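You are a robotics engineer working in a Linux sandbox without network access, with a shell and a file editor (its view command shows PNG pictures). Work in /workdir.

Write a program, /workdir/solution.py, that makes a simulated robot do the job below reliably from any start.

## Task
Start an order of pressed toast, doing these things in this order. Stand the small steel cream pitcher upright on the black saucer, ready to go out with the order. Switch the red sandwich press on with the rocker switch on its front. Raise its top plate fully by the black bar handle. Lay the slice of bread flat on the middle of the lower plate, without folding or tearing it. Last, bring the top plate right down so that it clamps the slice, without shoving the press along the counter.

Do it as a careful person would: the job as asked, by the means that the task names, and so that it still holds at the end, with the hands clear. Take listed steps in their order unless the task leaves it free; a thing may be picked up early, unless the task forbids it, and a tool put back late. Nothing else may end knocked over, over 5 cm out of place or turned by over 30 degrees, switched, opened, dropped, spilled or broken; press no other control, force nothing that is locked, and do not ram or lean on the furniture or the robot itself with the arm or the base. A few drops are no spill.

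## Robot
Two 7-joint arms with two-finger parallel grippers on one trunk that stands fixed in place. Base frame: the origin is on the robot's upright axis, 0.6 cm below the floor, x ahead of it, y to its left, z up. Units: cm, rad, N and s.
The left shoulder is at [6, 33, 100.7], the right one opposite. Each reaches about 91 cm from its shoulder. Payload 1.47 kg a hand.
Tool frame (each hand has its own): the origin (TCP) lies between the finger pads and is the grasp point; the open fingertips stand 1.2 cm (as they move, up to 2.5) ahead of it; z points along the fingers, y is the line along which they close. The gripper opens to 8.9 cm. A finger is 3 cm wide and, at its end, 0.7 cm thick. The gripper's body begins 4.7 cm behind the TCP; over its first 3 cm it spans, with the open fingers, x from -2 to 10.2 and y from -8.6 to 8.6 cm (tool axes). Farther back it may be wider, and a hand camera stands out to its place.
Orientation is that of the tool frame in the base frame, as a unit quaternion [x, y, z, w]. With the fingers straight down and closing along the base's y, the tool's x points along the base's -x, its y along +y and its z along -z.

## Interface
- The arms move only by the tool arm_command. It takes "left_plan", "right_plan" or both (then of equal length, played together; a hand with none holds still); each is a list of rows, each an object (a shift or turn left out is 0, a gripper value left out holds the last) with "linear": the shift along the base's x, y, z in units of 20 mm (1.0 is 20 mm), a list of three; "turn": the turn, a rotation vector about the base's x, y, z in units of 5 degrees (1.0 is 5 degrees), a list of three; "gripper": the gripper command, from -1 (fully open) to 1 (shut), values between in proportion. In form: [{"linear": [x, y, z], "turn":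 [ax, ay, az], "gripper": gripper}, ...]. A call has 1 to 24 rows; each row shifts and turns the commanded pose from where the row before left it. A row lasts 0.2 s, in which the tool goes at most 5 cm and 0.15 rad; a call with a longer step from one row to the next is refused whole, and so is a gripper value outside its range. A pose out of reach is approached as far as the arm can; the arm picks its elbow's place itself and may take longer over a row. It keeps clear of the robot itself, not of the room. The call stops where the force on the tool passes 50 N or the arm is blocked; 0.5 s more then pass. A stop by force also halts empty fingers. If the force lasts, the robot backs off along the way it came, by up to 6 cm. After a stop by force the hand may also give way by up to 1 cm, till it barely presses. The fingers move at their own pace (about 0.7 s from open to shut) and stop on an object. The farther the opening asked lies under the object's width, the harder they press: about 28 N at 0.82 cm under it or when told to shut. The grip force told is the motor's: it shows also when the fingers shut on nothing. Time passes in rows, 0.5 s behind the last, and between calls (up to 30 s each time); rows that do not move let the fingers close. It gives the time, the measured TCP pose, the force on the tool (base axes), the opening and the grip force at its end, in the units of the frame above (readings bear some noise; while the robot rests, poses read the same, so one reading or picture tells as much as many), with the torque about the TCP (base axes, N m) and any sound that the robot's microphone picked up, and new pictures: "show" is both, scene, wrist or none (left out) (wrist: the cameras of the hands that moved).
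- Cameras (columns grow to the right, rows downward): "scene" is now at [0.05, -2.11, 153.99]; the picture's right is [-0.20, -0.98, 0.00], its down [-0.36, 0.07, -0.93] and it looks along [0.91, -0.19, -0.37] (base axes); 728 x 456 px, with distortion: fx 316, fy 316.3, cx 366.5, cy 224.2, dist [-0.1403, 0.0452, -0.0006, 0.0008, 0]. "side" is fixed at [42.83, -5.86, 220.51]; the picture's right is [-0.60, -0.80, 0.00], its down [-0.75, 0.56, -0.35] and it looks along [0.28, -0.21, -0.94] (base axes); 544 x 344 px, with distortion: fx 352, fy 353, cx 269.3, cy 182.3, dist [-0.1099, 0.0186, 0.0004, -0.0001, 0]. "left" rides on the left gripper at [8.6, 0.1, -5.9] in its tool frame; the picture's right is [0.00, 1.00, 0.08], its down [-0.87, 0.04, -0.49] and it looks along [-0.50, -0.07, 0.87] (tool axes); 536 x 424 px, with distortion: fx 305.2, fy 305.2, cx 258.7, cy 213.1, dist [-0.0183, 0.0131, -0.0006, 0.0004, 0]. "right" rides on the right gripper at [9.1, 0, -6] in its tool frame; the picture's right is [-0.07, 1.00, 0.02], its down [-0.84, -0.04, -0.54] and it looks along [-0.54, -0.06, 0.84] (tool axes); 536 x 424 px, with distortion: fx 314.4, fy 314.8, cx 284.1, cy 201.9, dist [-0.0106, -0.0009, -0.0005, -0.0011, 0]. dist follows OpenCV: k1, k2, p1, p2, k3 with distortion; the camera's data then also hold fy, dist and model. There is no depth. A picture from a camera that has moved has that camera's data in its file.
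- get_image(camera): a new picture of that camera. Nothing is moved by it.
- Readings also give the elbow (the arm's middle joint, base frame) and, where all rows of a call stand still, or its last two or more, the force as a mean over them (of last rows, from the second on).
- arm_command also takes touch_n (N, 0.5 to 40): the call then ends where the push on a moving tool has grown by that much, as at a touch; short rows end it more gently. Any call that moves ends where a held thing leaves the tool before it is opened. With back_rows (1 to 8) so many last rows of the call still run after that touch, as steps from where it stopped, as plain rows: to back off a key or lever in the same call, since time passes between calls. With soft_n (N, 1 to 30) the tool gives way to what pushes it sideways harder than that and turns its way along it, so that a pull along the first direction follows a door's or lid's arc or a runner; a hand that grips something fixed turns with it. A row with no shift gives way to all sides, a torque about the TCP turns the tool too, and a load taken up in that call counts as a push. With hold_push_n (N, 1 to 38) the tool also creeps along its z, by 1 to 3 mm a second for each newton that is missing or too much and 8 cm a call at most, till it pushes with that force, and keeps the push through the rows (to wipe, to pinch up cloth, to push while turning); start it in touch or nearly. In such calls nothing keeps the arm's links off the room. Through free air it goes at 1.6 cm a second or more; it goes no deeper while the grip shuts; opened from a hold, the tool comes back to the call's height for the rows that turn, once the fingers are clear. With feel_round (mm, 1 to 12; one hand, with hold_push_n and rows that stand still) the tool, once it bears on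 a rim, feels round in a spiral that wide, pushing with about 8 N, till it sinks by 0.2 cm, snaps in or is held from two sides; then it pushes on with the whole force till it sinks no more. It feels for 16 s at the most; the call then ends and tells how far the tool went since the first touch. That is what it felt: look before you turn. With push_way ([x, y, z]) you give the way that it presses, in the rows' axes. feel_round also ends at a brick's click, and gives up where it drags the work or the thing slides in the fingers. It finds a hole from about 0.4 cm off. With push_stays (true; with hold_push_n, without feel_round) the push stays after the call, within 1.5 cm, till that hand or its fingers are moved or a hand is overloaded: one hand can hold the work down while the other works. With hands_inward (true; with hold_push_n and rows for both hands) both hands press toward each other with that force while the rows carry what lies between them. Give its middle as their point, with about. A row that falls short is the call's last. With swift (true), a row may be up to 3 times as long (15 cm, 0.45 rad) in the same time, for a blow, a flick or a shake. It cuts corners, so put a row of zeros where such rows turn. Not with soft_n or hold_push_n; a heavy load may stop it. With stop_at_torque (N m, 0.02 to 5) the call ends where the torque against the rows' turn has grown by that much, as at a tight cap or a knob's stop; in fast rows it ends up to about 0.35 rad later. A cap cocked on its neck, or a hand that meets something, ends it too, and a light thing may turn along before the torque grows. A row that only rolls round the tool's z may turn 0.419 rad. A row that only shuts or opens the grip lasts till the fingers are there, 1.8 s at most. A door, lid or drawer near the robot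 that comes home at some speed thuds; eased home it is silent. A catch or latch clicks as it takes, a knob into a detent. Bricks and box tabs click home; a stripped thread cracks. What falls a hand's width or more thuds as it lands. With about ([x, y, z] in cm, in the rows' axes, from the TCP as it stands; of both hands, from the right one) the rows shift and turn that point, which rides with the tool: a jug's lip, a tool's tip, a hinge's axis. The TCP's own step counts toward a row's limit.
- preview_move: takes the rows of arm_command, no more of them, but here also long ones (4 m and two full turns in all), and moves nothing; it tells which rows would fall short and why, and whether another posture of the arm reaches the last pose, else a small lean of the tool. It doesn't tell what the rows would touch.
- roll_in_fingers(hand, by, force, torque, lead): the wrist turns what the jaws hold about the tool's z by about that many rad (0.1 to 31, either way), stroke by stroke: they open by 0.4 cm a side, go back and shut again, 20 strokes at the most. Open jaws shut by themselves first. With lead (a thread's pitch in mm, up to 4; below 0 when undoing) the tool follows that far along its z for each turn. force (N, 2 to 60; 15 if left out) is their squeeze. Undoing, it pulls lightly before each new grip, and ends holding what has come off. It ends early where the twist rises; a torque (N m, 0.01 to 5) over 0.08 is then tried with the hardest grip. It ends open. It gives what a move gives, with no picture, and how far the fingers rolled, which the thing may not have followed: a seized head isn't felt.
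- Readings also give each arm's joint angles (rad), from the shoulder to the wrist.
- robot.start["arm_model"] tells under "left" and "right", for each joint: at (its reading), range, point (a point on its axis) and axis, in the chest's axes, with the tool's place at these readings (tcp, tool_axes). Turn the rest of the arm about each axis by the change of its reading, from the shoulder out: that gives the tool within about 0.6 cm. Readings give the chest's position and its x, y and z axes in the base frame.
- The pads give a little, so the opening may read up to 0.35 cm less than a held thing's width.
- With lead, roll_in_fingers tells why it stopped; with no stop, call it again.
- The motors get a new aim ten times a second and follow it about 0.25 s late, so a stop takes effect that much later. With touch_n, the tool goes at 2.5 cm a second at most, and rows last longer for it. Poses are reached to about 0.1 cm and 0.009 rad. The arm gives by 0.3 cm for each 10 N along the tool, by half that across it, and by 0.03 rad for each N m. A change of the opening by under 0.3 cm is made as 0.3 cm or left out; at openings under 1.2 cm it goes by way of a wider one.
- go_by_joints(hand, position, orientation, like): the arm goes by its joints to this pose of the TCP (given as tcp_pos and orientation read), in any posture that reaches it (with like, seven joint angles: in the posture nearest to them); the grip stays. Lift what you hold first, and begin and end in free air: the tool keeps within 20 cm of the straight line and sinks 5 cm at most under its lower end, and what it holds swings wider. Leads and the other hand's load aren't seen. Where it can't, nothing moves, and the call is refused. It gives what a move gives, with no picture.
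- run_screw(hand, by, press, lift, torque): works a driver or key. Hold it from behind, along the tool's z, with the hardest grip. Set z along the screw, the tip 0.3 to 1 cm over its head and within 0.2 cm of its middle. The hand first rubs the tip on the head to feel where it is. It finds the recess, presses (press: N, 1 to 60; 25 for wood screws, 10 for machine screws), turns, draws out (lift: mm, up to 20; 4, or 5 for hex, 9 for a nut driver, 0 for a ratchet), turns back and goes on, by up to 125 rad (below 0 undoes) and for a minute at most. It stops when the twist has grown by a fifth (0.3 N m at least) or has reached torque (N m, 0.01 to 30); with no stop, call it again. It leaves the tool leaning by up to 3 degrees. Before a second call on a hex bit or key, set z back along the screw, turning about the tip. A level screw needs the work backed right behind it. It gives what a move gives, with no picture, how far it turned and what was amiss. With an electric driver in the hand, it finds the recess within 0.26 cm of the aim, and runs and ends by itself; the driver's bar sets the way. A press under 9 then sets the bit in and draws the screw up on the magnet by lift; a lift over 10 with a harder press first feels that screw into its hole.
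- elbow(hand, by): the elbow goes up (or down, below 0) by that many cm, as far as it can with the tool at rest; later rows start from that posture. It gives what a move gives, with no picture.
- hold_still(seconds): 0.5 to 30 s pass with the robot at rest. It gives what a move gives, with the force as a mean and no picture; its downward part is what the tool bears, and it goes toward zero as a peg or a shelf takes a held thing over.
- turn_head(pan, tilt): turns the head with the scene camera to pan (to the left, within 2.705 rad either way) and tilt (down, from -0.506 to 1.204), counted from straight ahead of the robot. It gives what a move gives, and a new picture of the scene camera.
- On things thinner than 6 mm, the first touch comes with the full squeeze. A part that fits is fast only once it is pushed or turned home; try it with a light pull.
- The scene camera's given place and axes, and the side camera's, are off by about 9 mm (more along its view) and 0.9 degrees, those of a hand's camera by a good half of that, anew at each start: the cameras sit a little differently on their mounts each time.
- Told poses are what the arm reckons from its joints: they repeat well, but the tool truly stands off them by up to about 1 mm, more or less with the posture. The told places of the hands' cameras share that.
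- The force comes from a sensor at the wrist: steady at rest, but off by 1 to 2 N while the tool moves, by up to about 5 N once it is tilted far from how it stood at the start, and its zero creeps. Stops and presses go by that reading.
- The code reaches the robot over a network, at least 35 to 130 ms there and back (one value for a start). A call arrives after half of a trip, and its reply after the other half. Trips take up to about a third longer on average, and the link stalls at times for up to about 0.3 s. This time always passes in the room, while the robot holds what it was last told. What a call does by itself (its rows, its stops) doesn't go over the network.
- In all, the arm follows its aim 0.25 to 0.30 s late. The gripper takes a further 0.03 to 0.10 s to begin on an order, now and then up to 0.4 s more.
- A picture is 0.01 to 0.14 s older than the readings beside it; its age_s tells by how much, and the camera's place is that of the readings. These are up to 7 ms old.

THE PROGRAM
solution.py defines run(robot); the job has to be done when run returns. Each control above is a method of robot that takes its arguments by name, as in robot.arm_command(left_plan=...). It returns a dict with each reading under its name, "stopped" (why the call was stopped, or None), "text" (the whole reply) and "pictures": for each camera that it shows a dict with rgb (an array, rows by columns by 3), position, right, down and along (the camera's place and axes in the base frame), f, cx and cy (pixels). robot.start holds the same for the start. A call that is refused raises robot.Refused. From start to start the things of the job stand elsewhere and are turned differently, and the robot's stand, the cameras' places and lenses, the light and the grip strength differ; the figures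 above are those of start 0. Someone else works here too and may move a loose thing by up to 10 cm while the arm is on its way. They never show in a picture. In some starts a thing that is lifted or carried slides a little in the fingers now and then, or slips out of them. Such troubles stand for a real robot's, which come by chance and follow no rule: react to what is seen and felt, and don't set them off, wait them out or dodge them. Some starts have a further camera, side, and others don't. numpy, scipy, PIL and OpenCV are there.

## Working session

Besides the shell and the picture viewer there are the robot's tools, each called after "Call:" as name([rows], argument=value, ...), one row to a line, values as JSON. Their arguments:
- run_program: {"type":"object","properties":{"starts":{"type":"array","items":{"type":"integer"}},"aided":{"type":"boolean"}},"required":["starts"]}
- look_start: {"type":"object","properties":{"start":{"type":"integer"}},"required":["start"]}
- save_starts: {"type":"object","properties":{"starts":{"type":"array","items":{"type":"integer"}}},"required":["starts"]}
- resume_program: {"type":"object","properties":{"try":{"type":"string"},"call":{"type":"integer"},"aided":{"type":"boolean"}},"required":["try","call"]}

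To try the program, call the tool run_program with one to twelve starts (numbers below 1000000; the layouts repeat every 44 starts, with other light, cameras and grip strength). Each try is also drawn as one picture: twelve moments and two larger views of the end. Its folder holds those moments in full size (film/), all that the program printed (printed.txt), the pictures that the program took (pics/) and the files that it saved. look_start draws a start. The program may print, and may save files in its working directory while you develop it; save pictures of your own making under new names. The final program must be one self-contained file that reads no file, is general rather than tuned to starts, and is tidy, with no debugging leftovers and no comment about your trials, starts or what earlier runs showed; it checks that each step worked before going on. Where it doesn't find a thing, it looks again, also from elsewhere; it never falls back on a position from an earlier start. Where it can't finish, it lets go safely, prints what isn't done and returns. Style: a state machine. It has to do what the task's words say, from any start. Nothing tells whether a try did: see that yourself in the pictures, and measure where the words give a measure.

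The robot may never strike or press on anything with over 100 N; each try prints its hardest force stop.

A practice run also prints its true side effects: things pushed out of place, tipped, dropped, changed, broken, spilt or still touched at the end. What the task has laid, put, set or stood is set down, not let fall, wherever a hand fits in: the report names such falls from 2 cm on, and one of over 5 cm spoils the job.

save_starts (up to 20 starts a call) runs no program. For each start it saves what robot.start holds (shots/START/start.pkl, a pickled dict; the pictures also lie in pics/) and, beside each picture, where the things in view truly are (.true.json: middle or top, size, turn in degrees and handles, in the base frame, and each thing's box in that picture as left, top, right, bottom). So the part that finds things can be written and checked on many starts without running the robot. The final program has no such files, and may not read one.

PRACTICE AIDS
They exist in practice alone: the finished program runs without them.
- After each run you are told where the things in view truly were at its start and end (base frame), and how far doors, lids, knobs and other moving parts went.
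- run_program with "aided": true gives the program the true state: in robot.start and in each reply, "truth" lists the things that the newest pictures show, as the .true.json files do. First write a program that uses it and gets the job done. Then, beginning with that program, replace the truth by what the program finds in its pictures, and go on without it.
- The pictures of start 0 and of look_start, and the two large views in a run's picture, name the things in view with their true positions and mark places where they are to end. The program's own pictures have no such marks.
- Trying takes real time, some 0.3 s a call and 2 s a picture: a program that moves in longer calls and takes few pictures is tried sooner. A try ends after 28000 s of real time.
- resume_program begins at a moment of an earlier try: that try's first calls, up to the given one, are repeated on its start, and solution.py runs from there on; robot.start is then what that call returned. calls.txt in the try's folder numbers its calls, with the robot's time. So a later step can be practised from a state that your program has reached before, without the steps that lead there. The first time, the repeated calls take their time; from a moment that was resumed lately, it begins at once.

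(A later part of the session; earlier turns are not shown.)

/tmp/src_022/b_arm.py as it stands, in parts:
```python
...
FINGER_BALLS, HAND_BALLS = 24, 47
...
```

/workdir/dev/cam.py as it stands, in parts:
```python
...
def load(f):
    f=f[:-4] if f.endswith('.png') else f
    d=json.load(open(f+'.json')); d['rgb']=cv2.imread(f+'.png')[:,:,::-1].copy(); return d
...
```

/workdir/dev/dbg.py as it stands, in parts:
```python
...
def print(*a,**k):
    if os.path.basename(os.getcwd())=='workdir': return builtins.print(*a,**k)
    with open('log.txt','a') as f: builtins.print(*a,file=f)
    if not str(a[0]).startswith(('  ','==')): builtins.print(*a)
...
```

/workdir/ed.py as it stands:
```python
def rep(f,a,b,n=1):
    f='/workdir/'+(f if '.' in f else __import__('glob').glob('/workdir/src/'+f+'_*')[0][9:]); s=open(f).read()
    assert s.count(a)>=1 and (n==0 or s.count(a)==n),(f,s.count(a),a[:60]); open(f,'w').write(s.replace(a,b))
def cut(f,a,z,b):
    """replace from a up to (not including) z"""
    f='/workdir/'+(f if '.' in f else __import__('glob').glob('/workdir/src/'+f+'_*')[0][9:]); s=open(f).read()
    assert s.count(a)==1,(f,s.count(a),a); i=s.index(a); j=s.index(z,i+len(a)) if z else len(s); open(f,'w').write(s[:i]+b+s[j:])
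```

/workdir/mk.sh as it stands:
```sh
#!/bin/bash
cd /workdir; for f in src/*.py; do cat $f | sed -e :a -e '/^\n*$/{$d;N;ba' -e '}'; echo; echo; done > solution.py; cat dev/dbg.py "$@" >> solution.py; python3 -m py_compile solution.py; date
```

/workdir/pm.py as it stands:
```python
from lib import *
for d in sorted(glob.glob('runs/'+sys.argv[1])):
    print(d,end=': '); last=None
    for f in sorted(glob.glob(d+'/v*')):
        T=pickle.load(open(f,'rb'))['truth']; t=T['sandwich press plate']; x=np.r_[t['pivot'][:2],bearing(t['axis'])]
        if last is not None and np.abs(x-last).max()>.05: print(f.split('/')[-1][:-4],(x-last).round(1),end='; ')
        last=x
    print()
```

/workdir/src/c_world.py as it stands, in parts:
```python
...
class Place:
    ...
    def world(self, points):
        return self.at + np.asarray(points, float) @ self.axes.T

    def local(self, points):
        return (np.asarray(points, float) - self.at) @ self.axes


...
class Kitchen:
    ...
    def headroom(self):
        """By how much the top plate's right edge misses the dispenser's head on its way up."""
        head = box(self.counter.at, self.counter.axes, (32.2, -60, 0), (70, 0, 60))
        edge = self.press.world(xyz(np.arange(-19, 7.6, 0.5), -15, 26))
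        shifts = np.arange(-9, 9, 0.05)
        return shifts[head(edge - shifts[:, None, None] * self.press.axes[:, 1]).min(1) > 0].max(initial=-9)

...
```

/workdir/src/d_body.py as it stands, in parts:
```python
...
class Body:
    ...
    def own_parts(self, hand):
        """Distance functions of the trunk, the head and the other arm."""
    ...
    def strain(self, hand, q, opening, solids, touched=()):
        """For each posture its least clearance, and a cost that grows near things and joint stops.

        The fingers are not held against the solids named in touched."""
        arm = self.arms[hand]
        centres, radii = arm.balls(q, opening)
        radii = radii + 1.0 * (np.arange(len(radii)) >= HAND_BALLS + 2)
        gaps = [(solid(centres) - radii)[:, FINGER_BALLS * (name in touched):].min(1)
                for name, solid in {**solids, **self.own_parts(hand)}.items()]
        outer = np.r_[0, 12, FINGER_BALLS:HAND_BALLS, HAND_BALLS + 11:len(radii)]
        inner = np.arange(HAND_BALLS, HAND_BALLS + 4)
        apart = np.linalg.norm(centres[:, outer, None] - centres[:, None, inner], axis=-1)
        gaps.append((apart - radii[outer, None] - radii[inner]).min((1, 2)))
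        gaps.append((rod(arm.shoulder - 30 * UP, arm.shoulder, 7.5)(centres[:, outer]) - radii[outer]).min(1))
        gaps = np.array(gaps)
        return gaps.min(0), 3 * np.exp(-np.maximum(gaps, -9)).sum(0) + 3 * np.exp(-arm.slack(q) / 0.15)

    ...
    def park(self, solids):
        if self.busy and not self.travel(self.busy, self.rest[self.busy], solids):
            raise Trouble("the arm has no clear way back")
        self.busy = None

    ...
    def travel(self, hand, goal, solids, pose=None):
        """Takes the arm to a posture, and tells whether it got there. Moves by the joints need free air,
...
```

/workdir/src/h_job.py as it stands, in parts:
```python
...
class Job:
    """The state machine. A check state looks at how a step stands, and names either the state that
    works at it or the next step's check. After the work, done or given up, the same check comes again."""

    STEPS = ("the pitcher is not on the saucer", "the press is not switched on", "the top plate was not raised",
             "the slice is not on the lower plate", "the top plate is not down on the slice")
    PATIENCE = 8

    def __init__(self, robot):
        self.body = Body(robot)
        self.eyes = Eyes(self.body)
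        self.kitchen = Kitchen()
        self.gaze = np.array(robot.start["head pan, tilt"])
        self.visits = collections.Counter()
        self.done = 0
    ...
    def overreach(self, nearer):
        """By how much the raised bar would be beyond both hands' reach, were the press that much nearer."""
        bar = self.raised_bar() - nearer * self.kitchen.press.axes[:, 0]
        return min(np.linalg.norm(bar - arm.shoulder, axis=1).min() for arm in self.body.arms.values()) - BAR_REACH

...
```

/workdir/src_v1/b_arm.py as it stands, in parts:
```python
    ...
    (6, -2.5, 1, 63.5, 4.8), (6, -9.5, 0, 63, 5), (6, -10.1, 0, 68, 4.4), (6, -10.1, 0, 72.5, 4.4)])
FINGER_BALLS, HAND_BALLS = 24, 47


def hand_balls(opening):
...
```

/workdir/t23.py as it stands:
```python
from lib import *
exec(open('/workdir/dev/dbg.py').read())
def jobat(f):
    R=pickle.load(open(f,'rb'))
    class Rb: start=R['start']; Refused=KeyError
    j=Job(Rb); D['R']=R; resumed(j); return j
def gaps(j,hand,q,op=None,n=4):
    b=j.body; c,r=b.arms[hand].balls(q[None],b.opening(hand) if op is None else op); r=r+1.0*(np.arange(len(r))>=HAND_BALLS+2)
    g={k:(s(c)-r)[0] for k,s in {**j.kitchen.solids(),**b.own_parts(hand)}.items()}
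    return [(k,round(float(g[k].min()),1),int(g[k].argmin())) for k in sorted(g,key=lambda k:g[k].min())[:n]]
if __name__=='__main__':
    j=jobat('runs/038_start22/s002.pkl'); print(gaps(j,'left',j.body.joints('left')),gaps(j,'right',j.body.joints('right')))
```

```bash
cd /workdir && export OMP_NUM_THREADS=1 OPENBLAS_NUM_THREADS=1; python3 - <<'E'
from ed import *
rep('d','''        gaps = [(solid(centres) - radii)[:, FINGER_BALLS * (name in touched):].min(1)
                for name, solid in {**solids, **self.own_parts(hand)}.items()]''','''        gaps = [np.delete(solid(centres) - radii, SHOULDER_BALL, 1)[:, FINGER_BALLS * (name in touched):].min(1)
                for name, solid in {**solids, **self.own_parts(hand)}.items()]''')
rep('b','FINGER_BALLS, HAND_BALLS = 24, 47\n','FINGER_BALLS, HAND_BALLS = 24, 47\nSHOULDER_BALL = HAND_BALLS\n')
rep('d','''        if self.busy and not self.travel(self.busy, self.rest[self.busy], solids):''','''        if self.busy and not any(self.travel(self.busy, self.rest[self.busy], solids) for _ in range(2)):''')
E
sed -n '/== check_raised/,$p' runs/038_start20/log.txt | grep -v fingers | cut -c1-150; python3 pm.py '038*'
```

```text
== check_raised call 56 t 99.5 real 160
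   plate 0.96 0.65 [0.65]
   chose right 0.11 [(0, 70)] [-0.51 -0.26  0.82  1.82 -0.14  0.83  0.5 ]
   found press <[ 88.73 -20.44  91.45] -16.7> 0.69  err [ 0.13 -0.14 -0.2 ] 0.1
   headroom -5.7 overreach -0.6
   chose right 0.36 [(0, 70)] [ 0.19  0.45 -0.01  1.13 -0.23  0.86  0.35]
   headroom -4.9 knob [31.83 -9.85 26.55]
== shift_press call 66 t 113.8 real 184
   chose right 0.47 [(-40, 40, 105)] [-0.05  0.29 -0.21  1.68  1.03  0.79  0.4 ]
   stopped: stopped in row 8 (right hand): TOUCH [array([-0.3, -2.3, -0.2])]
   ease 2.0833333333333335 [0.01 0.04 0.01] [ 1.48 -3.52 -0.4 ]
   ease 2.0833333333333335 [0.05 0.09 0.02] [-0.13 -5.47  0.2 ]
   ease 2.0833333333333335 [0.08 0.12 0.03] [ 1.76 -5.84  0.  ]
   ease 2.0833333333333335 [0.14 0.16 0.06] [ 1.2  -7.47  0.2 ]
   ease 2.0833333333333335 [0.21 0.21 0.06] [ 1.99 -8.7  -0.1 ]
   ease 2.0833333333333335 [0.22 0.22 0.06] [ 2.85 -9.48 -0.2 ]
   ease 2.0833333333333335 [0.31 0.31 0.06] [  3.08 -10.25  -0.2 ]
   ease 2.0833333333333335 [0.34 0.35 0.06] [  3.69 -10.9    0.5 ]
   ease 2.0833333333333335 [0.35 0.43 0.05] [  4.66 -12.38   0.7 ]
   ease 2.0833333333333335 [0.46 0.56 0.07] [  6.36 -12.81   0.5 ]
   ease 2.0833333333333335 [0.44 0.93 0.04] [  6.16 -11.1   -0.3 ]
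   ease 2.0833333333333335 [0.35 1.16 0.07] [  4.63 -12.29   0.  ]
   ease 2.0833333333333335 [0.41 1.27 0.1 ] [  5.3 -12.4   0.5]
   ease 2.0833333333333335 [0.46 1.51 0.07] [  4.42 -11.93   0.3 ]
   ease 2.0833333333333335 [0.46 1.56 0.06] [  6.04 -12.8    0.4 ]
   ease 2.0833333333333335 [0.45 1.96 0.08] [  5.17 -11.29   0.5 ]
   ease 2.0833333333333335 [0.45 1.98 0.08] [  4.82 -12.54   0.8 ]
   ease 2.0833333333333335 [0.4  2.35 0.08] [  4.65 -11.65   0.4 ]
== check_raised call 90 t 144.7 real 246
   plate 0.96 0.67 [0.67]
   chose right 0.11 [(0, 70)] [-0.51 -0.26  0.83  1.82 -0.14  0.82  0.5 ]
   found press <[ 89.71 -17.95  91.45] -13.0> 0.71  err [ 0.11 -0.15 -0.1 ] 0.0
   headroom -2.0 overreach 1.0
   chose right 0.35 [(0, 70)] [ 0.18  0.44 -0.01  1.15 -0.22  0.85  0.33]
   headroom -2.0 knob [31.83 -9.85 26.55]
== shift_press call 99 t 155.0 real 266
   chose right 0.59 [(-30, 30, -15)] [ 0.27  0.61 -0.85  1.49  1.57  1.32 -2.06]
   stopped: stopped in row 8 (right hand): TOUCH [array([-0.1, -2.4,  0.1])]
   ease 1.9999999999999172 [-0.01  0.03  0.  ] [ 1.49 -3.76 -0.1 ]
   ease 1.9999999999999172 [0.01 0.08 0.  ] [-0.4  -4.92 -0.2 ]
   ease 1.9999999999999172 [0.05 0.13 0.01] [ 0.08 -6.55 -0.4 ]
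   ease 1.9999999999999172 [0.1  0.17 0.02] [ 1.1  -7.85 -0.2 ]
   ease 1.9999999999999172 [0.19 0.22 0.02] [ 2.06 -8.45 -0.7 ]
   ease 1.9999999999999172 [0.18 0.24 0.02] [  3.22 -10.34  -0.6 ]
   ease 1.9999999999999172 [0.27 0.32 0.04] [  4.03 -11.18  -0.4 ]
   ease 1.9999999999999172 [0.3  0.36 0.04] [  4.83 -12.43  -0.2 ]
   ease 1.9999999999999172 [0.34 0.43 0.04] [  6.47 -12.87   0.5 ]
   ease 1.9999999999999172 [ 0.3   0.78 -0.11] [  4.04 -12.1   -1.3 ]
   ease 1.9999999999999172 [ 0.3   0.78 -0.11] [  3.62 -13.43  -1.4 ]
   ease 1.9999999999999172 [ 0.29  0.79 -0.1 ] [  3.84 -14.81  -1.4 ]
   ease 1.9999999999999172 [ 0.35  1.02 -0.05] [  3.53 -14.79  -0.8 ]
   ease 1.9999999999999172 [ 0.34  1.01 -0.05] [  3.79 -16.37  -0.6 ]
   ease 1.9999999999999172 [ 0.4   1.34 -0.01] [  3.75 -14.84  -0.1 ]
   ease 1.9999999999999172 [ 0.39  1.35 -0.01] [  2.85 -15.87  -0.4 ]
   ease 1.9999999999999172 [0.4  1.68 0.01] [  4.03 -15.18  -0.3 ]
   ease 1.9999999999999172 [0.39 1.69 0.01] [  2.74 -17.12  -0.8 ]
   ease 1.9999999999999172 [0.43 2.08 0.07] [  3.35 -15.34   0.5 ]
== check_raised call 126 t 190.5 real 340
   plate 0.97 0.65 [0.65]
   chose right 0.12 [(0, 70)] [-0.51 -0.2   0.87  1.77 -0.22  0.84  0.57]
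   found press <[ 90.33 -15.68  91.45] -9.4> 0.76  err [ 0.13 -0.08  0.  ] 0.1
   headroom 0.7 overreach 2.3
   chose right 0.35 [(0, 70)] [ 0.18  0.44 -0.01  1.15 -0.22  0.85  0.33]
   headroom 0.7 knob [31.83 -9.85 26.55]
== draw_press call 135 t 202.4 real 361
   chose right 2.13 (0, 20, 40, -90, 0, 0.5) [-0.05 -0.15  0.69  2.36 -1.72  0.7   0.64]
   drawn 2.5000000000000004 [15.8 -4.3  1.7]
== check_raised call 145 t 223.9 real 415
   plate 0.99 0.61 [0.61]
   chose right 0.13 [(0, 70)] [-0.51 -0.15  0.91  1.73 -0.29  0.86  0.63]
   found press <[ 88.43 -14.83  91.45] -7.6> 0.69  err [ 0.13 -0.03  0.  ] 0.1
   headroom 1.6 overreach 0.9
   chose right 0.35 [(0, 70)] [ 0.18  0.44 -0.01  1.15 -0.22  0.85  0.33]
   headroom 1.6 knob [31.83 -9.85 26.55]
== draw_press call 154 t 234.5 real 432
   chose right 2.17 (0, 20, 40, -90, 0, 0.5) [-0.14 -0.26  0.76  2.43 -1.72  0.6   0.67]
   drawn 0.9000000000000001 [16.2 -2.1  0.8]
== check_raised call 164 t 253.9 real 474
   plate 0.97 0.61 [0.61]
   chose right 0.12 [(0, 70)] [-0.46 -0.23  0.86  1.79 -0.22  0.86  0.6 ]
   found press <[ 87.87 -14.47  91.45] -6.5> 0.76  err [ 0.17 -0.07  0.  ] 0.0
   headroom 2.1 overreach 0.5
   chose right 0.35 [(0, 70)] [ 0.18  0.44 -0.01  1.15 -0.22  0.85  0.33]
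   headroom 2.1 knob [31.83 -9.85 26.55]
== raise_plate call 173 t 266.3 real 494
   chose right 6.44 (-6.5, 20, 0, -90, 0, 1.4) [-0.78 -0.74  1.43  2.73  0.72 -0.36 -1.29]
   arc 0.0 60.0 58.3 [ 3.45 -1.12 -8.6 ] [0. 0. 0.]
   arc 60.0 92.0 89.3 [ 2.07 -2.28  5.3 ] [-0.21 -0.14  0.43]
   arc 92.0 94.94432667199601 92.4 [ 2.99 -4.19 10.1 ] [0. 0. 0.]
== check_raised call 189 t 301.9 real 567
   plate 0.00 0.85 [0.34 0.72]
   chose right 0.12 [(0, 70)] [-0.45 -0.25  0.84  1.81 -0.19  0.86  0.59]
   found press <[ 87.87 -14.5   91.45] -6.5> 0.91  err [ 0.17 -0.1   0.  ] -0.1
   headroom 2.0 overreach 0.5
== check_slice call 195 t 310.2 real 581
   chose right 0.17 [(0, 70)] [-1.28 -0.67  1.83  1.68  0.16  0.72  0.78]
   found slice <[67.3   8.37 91.45] -6.0> 1.00 [5.75 5.47] err [ 0.2  -0.33 -0.13] 0.1
== slide_to_edge call 198 t 313.8 real 587
   chose left 5.24 [(<[61.59 11.82 91.45] -4.3>, np.float64(-34.34242410540217), 75)] [ 0.3   0.35  0.05  1.39  0.06  1.15 -0.3 ]
   found slice <[66.93  8.6  91.45] -6.0> 0.97 [5.7  5.39] err [-0.17 -0.1  -0.13] 0.1
   slid [ 0.3 -0.9 -0.5]
   found slice <[61.89 11.66 91.45] -4.0> 0.98 [5.65 5.34] err [-0.11 -0.04 -0.03] -0.0
== lay_slice call 208 t 335.2 real 654
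   chose right 2.07 [(15, 20, -90, 0, 3)] [ 0.08  0.28  0.83  1.92 -1.46  0.7   0.12]
   found slice <[62.03 11.35 91.45] -4.0> 0.91 [5.83 5.43] err [ 0.03 -0.35 -0.03] -0.0
    shut w 0.92 g 3.0 F [ 0.7 -1.2 -0.7] (array([-0.14, -0.01,  5.64]), array([ 2.76, 41.5 ,  1.35]))
    up w 0.88 g 2.0 F [ 0.5 -0.5 -0.2] (array([-0.01, -1.79,  5.65]), array([ 8.21, 42.42,  7.75]))
== check_slice call 232 t 377.0 real 881
   chose right 0.16 [(0, 70)] [-0.63 -0.05  1.05  1.93 -0.5   0.64  0.82]
   found press <[ 87.95 -14.63  91.45] -6.6> 0.91  err [ 0.25 -0.23  0.  ] -0.2
   found slice <[ 74.03 -13.2   97.35] -22.0> 1.00 [5.77 5.47] err [ 0.13 -0.4  -0.03] -0.7
== lower_plate call 235 t 380.9 real 891
   chose right 10.22 (-6.5, 20, -2, -90, 6, 2.3) [ 0.61  0.7  -0.78  1.28 -0.03 -0.29 -1.07]
   arc 100.0 92.0 92.3 [ 2.64 -1.91  3.2 ] [0. 0. 0.]
   arc 92.0 60.0 61.1 [ 0.2  -0.88 -0.4 ] [-0.15 -0.03  0.38]
   arc 60.0 1.3 1.8 [ 1.2  -0.77 -0.7 ] [0. 0. 0.]
== check_lowered call 250 t 413.0 real 949
   POSTURE 32 40 [ 0.22  0.01 -0.33  2.17  0.35  0.   -0.22] [-0.32 -0.01  0.31  0.01 -0.09 -0.    0.08]
   plate 0.96 0.57 [0.57]
Done: the pitcher is on the saucer, and the press is on and shut on the slice.
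runs/038_start104: v13_check_raised_scene [-0.7 -0.3  0. ]; 
runs/038_start20: v14_check_raised_scene [1.  2.5 3.5]; v17_check_raised_scene [0.6 2.2 3.6]; v20_check_raised_scene [-1.9  0.8  2.3]; v23_check_raised_scene [-0.6  0.4  1.1]; 
runs/038_start21: 
runs/038_start22: 
runs/038_start23: v13_check_raised_scene [0.  0.  0.4]; 
runs/038_start24: 
runs/038_start25: 
runs/038_start26: 
runs/038_start27: v10_switch_on_left [0.1 0.1 0. ]; v14_check_raised_scene [0.4 2.3 3.5]; 
runs/038_start94: v11_switch_on_right [0.  0.1 0. ]; v15_check_raised_scene [-0.1  1.7  2.8]; v18_check_raised_scene [0.1 0.  0. ]; 
```

View /workdir/runs/038_start20/film.png

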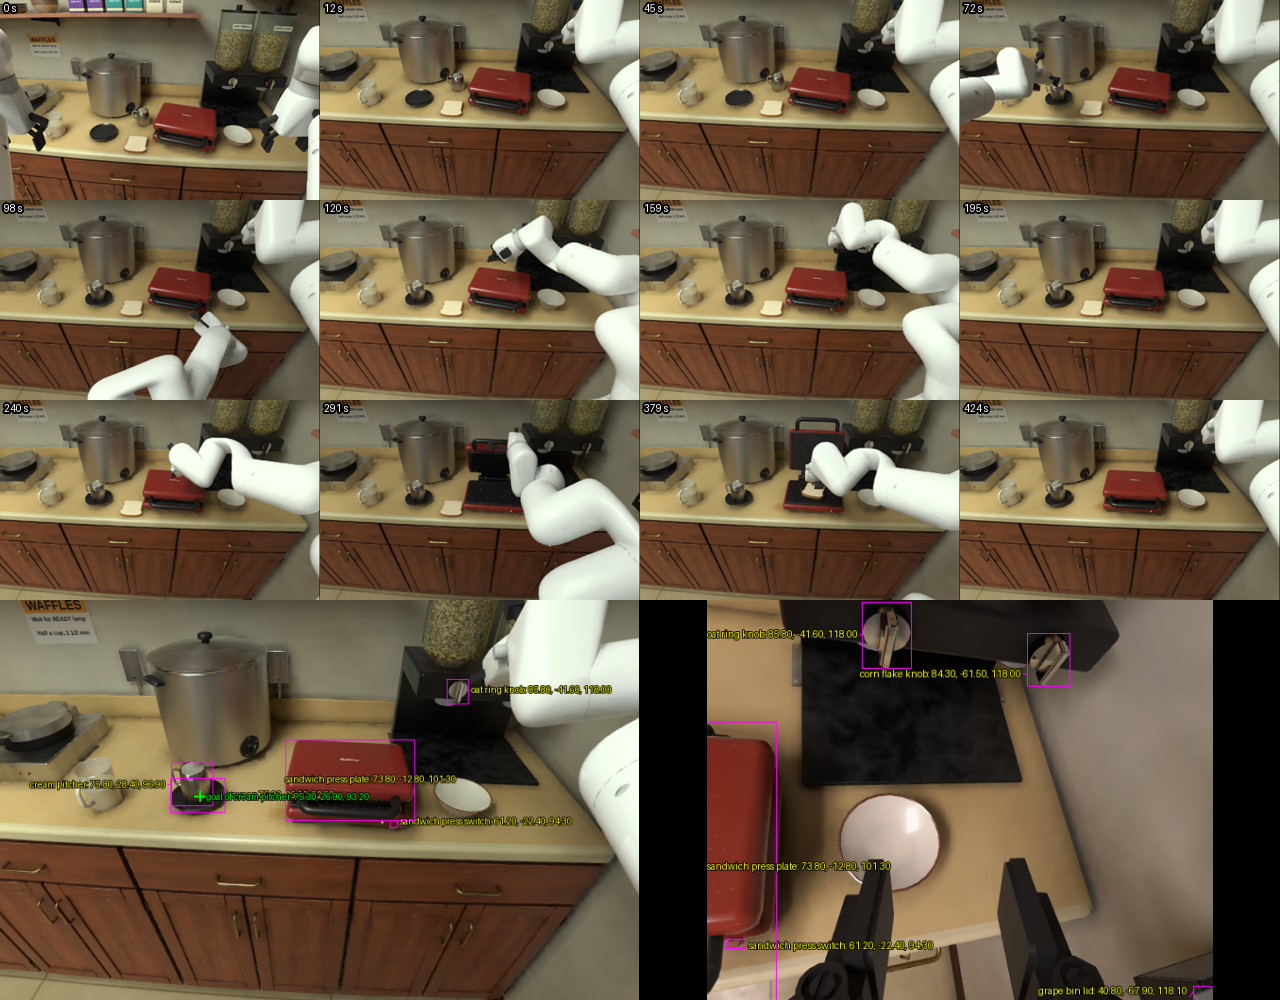

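```bash
cd /workdir && export OMP_NUM_THREADS=1 OPENBLAS_NUM_THREADS=1; cat > t24.py <<'E'
from t23 import *
seen={}
for d in sorted(glob.glob('runs/03[2478]_*')+glob.glob('runs/039*')+glob.glob('runs/0[4-9]*')):
    s=int(d.split('start')[1])%44
    for f in sorted(glob.glob(d+'/s[0-9]*.pkl')):
        R=pickle.load(open(f,'rb'))
        if R['state'] in('shift_press','draw_press','raise_plate'): seen[s]=f; break
for s in sorted(seen):
    j=jobat(seen[s]); K=j.kitchen
    print(s,seen[s][5:],'hinge',K.counter.local(K.press.at)[:2].round(1),'rel yaw %.0f'%(K.press.yaw-K.counter.yaw),'corner',K.counter.local(K.press.world((7.6,-15,0)))[:2].round(1),'head %.1f over %.1f'%(K.headroom(),j.overreach(0)))
E
python3 t24.py
```

```text
0 037_start44/s057.pkl hinge [30.1 21.3] rel yaw -3 corner [36.8  5.9] head 5.9 over 1.1
1 034_start1/s069.pkl hinge [32.7 15. ] rel yaw 2 corner [40.8  0.3] head -0.0 over -6.8
2 037_start46/s064.pkl hinge [34.8 26.2] rel yaw -17 corner [37.8  9.7] head 9.0 over -6.1
3 034_start47/s069.pkl hinge [32.2 21.2] rel yaw 16 corner [43.6  8.9] head 5.5 over -6.6
4 037_start48/s065.pkl hinge [29.2 25.5] rel yaw 11 corner [39.6 12.3] head 9.0 over -20.9
5 032_start5/s062.pkl hinge [33.7 27.2] rel yaw 4 corner [42.2 12.7] head 9.0 over -21.4
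6 038_start94/s069.pkl hinge [34.2 13.7] rel yaw 2 corner [42.3 -1.1] head -1.4 over -16.2
7 034_start51/s062.pkl hinge [31.6 19.2] rel yaw 16 corner [43.   6.8] head 3.7 over -7.9
8 032_start8/s062.pkl hinge [29.5 26.7] rel yaw 16 corner [40.9 14.3] head 9.0 over -21.2
9 032_start9/s070.pkl hinge [32.4 18.2] rel yaw 10 corner [42.4  4.6] head 2.9 over -28.1
10 037_start10/s062.pkl hinge [32.5 19.5] rel yaw 17 corner [44.1  7.3] head 3.7 over -5.2
11 032_start11/s064.pkl hinge [33.6 23.6] rel yaw -4 corner [40.   8.1] head 8.1 over -12.3
12 032_start12/s060.pkl hinge [29.8 21.6] rel yaw -7 corner [35.6  5.8] head 5.8 over -13.6
13 037_start13/s066.pkl hinge [31.6 15.9] rel yaw -11 corner [36.2 -0.2] head -0.2 over -5.5
14 032_start14/s076.pkl hinge [34.2 17.6] rel yaw 1 corner [42.1  2.7] head 2.6 over -4.4
15 034_start15/s065.pkl hinge [35.1 21.9] rel yaw 8 corner [44.8  8.1] head 6.2 over -23.8
16 038_start104/s065.pkl hinge [31.8 20.8] rel yaw 12 corner [42.3  7.6] head 5.5 over 0.5
17 034_start17/s067.pkl hinge [28.2 24.3] rel yaw 10 corner [38.3 10.8] head 9.0 over -7.7
18 037_start18/s061.pkl hinge [32.5 23. ] rel yaw 13 corner [43.4 10.2] head 7.4 over -24.2
19 034_start19/s059.pkl hinge [33.9 30. ] rel yaw 5 corner [42.7 15.7] head 9.0 over -8.3
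20 038_start20/s066.pkl hinge [31.5 11.5] rel yaw -12 corner [35.7 -4.8] head -4.9 over -0.6
21 038_start21/s072.pkl hinge [34.3 26.3] rel yaw 0 corner [42.  11.3] head 9.0 over -0.4
23 038_start23/s071.pkl hinge [33.1 20.2] rel yaw 10 corner [43.1  6.7] head 4.8 over -20.3
24 038_start24/s071.pkl hinge [32.3 22.2] rel yaw 14 corner [43.4  9.5] head 6.5 over -18.1
25 038_start25/s073.pkl hinge [32.7 16.6] rel yaw -5 corner [38.8  0.9] head 0.9 over -2.1
26 038_start26/s065.pkl hinge [28.6 25.3] rel yaw 12 corner [39.3 12.2] head 9.0 over -2.5
27 038_start27/s067.pkl hinge [33.5 13.9] rel yaw -7 corner [39.3 -1.9] head -1.9 over -4.8
```

```bash
cd /workdir && export OMP_NUM_THREADS=1 OPENBLAS_NUM_THREADS=1; python3 - <<'E'
from ed import *
rep('h','PATIENCE = 8','PATIENCE = 10')
E
for s in 94 104 21 24 25 26 27; do echo "-- $s"; grep -h 'dial\|sunk\|POSTURE\|refused\|no route\|heard: [^c]\|stopped: [^s]' runs/038_start$s/log.txt | cut -c1-130; grep -A1 '== move_pitcher' runs/038_start$s/log.txt | grep chose; done; ./mk.sh
```

```text
-- 94
   dial <[75.51 29.27 90.74] 216.4> 1.2706023
   sunk -0.66
   dial <[75.51 29.27 90.74] 212.4> 0.986641
   chose right 5.58 [(48, 44, 8.2)] [-0.03  0.34  0.83  1.9  -0.31  0.22  0.02]
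-- 104
   dial <[92.72 31.71 92.27] 228.4> 1.0719646
   sunk -0.07
   dial <[92.72 31.71 92.27] 120.4> 0.0
   chose left 12.29 [(-36, 30, 9.0)] [-0.44  0.43  0.85  1.85  0.82 -0.04 -1.17]
-- 21
   dial <[92.52 40.11 91.14] 213.2> 1.181771
   sunk -0.1
   dial <[92.52 40.11 91.14] 213.2> 1.0383189
   chose left 2.74 [(-42, 51, 7.4)] [-0.46  0.49  0.72  1.55  0.06  0.62 -0.61]
-- 24
   dial <[101.24 -39.49  92.26] 107.7> 1.0621567
   sunk -0.36
   dial <[101.24 -39.49  92.26] 109.7> 0.74721164
   POSTURE 8 21 [-0.48 -0.97  0.53  2.47  0.76  0.42  0.47] [-0.24 -0.08  0.16 -0.04  0.46  0.1  -0.33]
   chose right 3.74 [(78, 65, 8.2)] [-0.94  0.47  0.88  1.43 -0.06  1.07 -0.76]
-- 25
   dial <[96.41 25.47 92.24] 196.4> 1.2786028
   sunk -0.06
   dial <[96.41 25.47 92.24] 195.4> 1.256857
   chose left 5.12 [(-24, 51, 8.2)] [ 0.18  0.47  0.14  1.44  0.01  0.56 -0.11]
-- 26
   dial <[98.43 26.26 90.3 ] 151.4> 1.1463296
   sunk -0.11
   dial <[98.43 26.26 90.3 ] 157.4> 0.18904819
   chose left 2.77 [(-54, 51, 7.4)] [-0.23  0.65  0.65  1.29  0.07  0.76 -0.76]
-- 27
   dial <[96.83 24.99 90.78] 223.0> 1.0430263
   sunk -0.15
   dial <[96.83 24.99 90.78] 179.0> 0.13635671
   chose left 3.97 [(-42, 51, 7.4)] [-0.06  0.7   0.55  1.18 -0.03  0.73 -0.52]
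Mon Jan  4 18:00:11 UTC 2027
```

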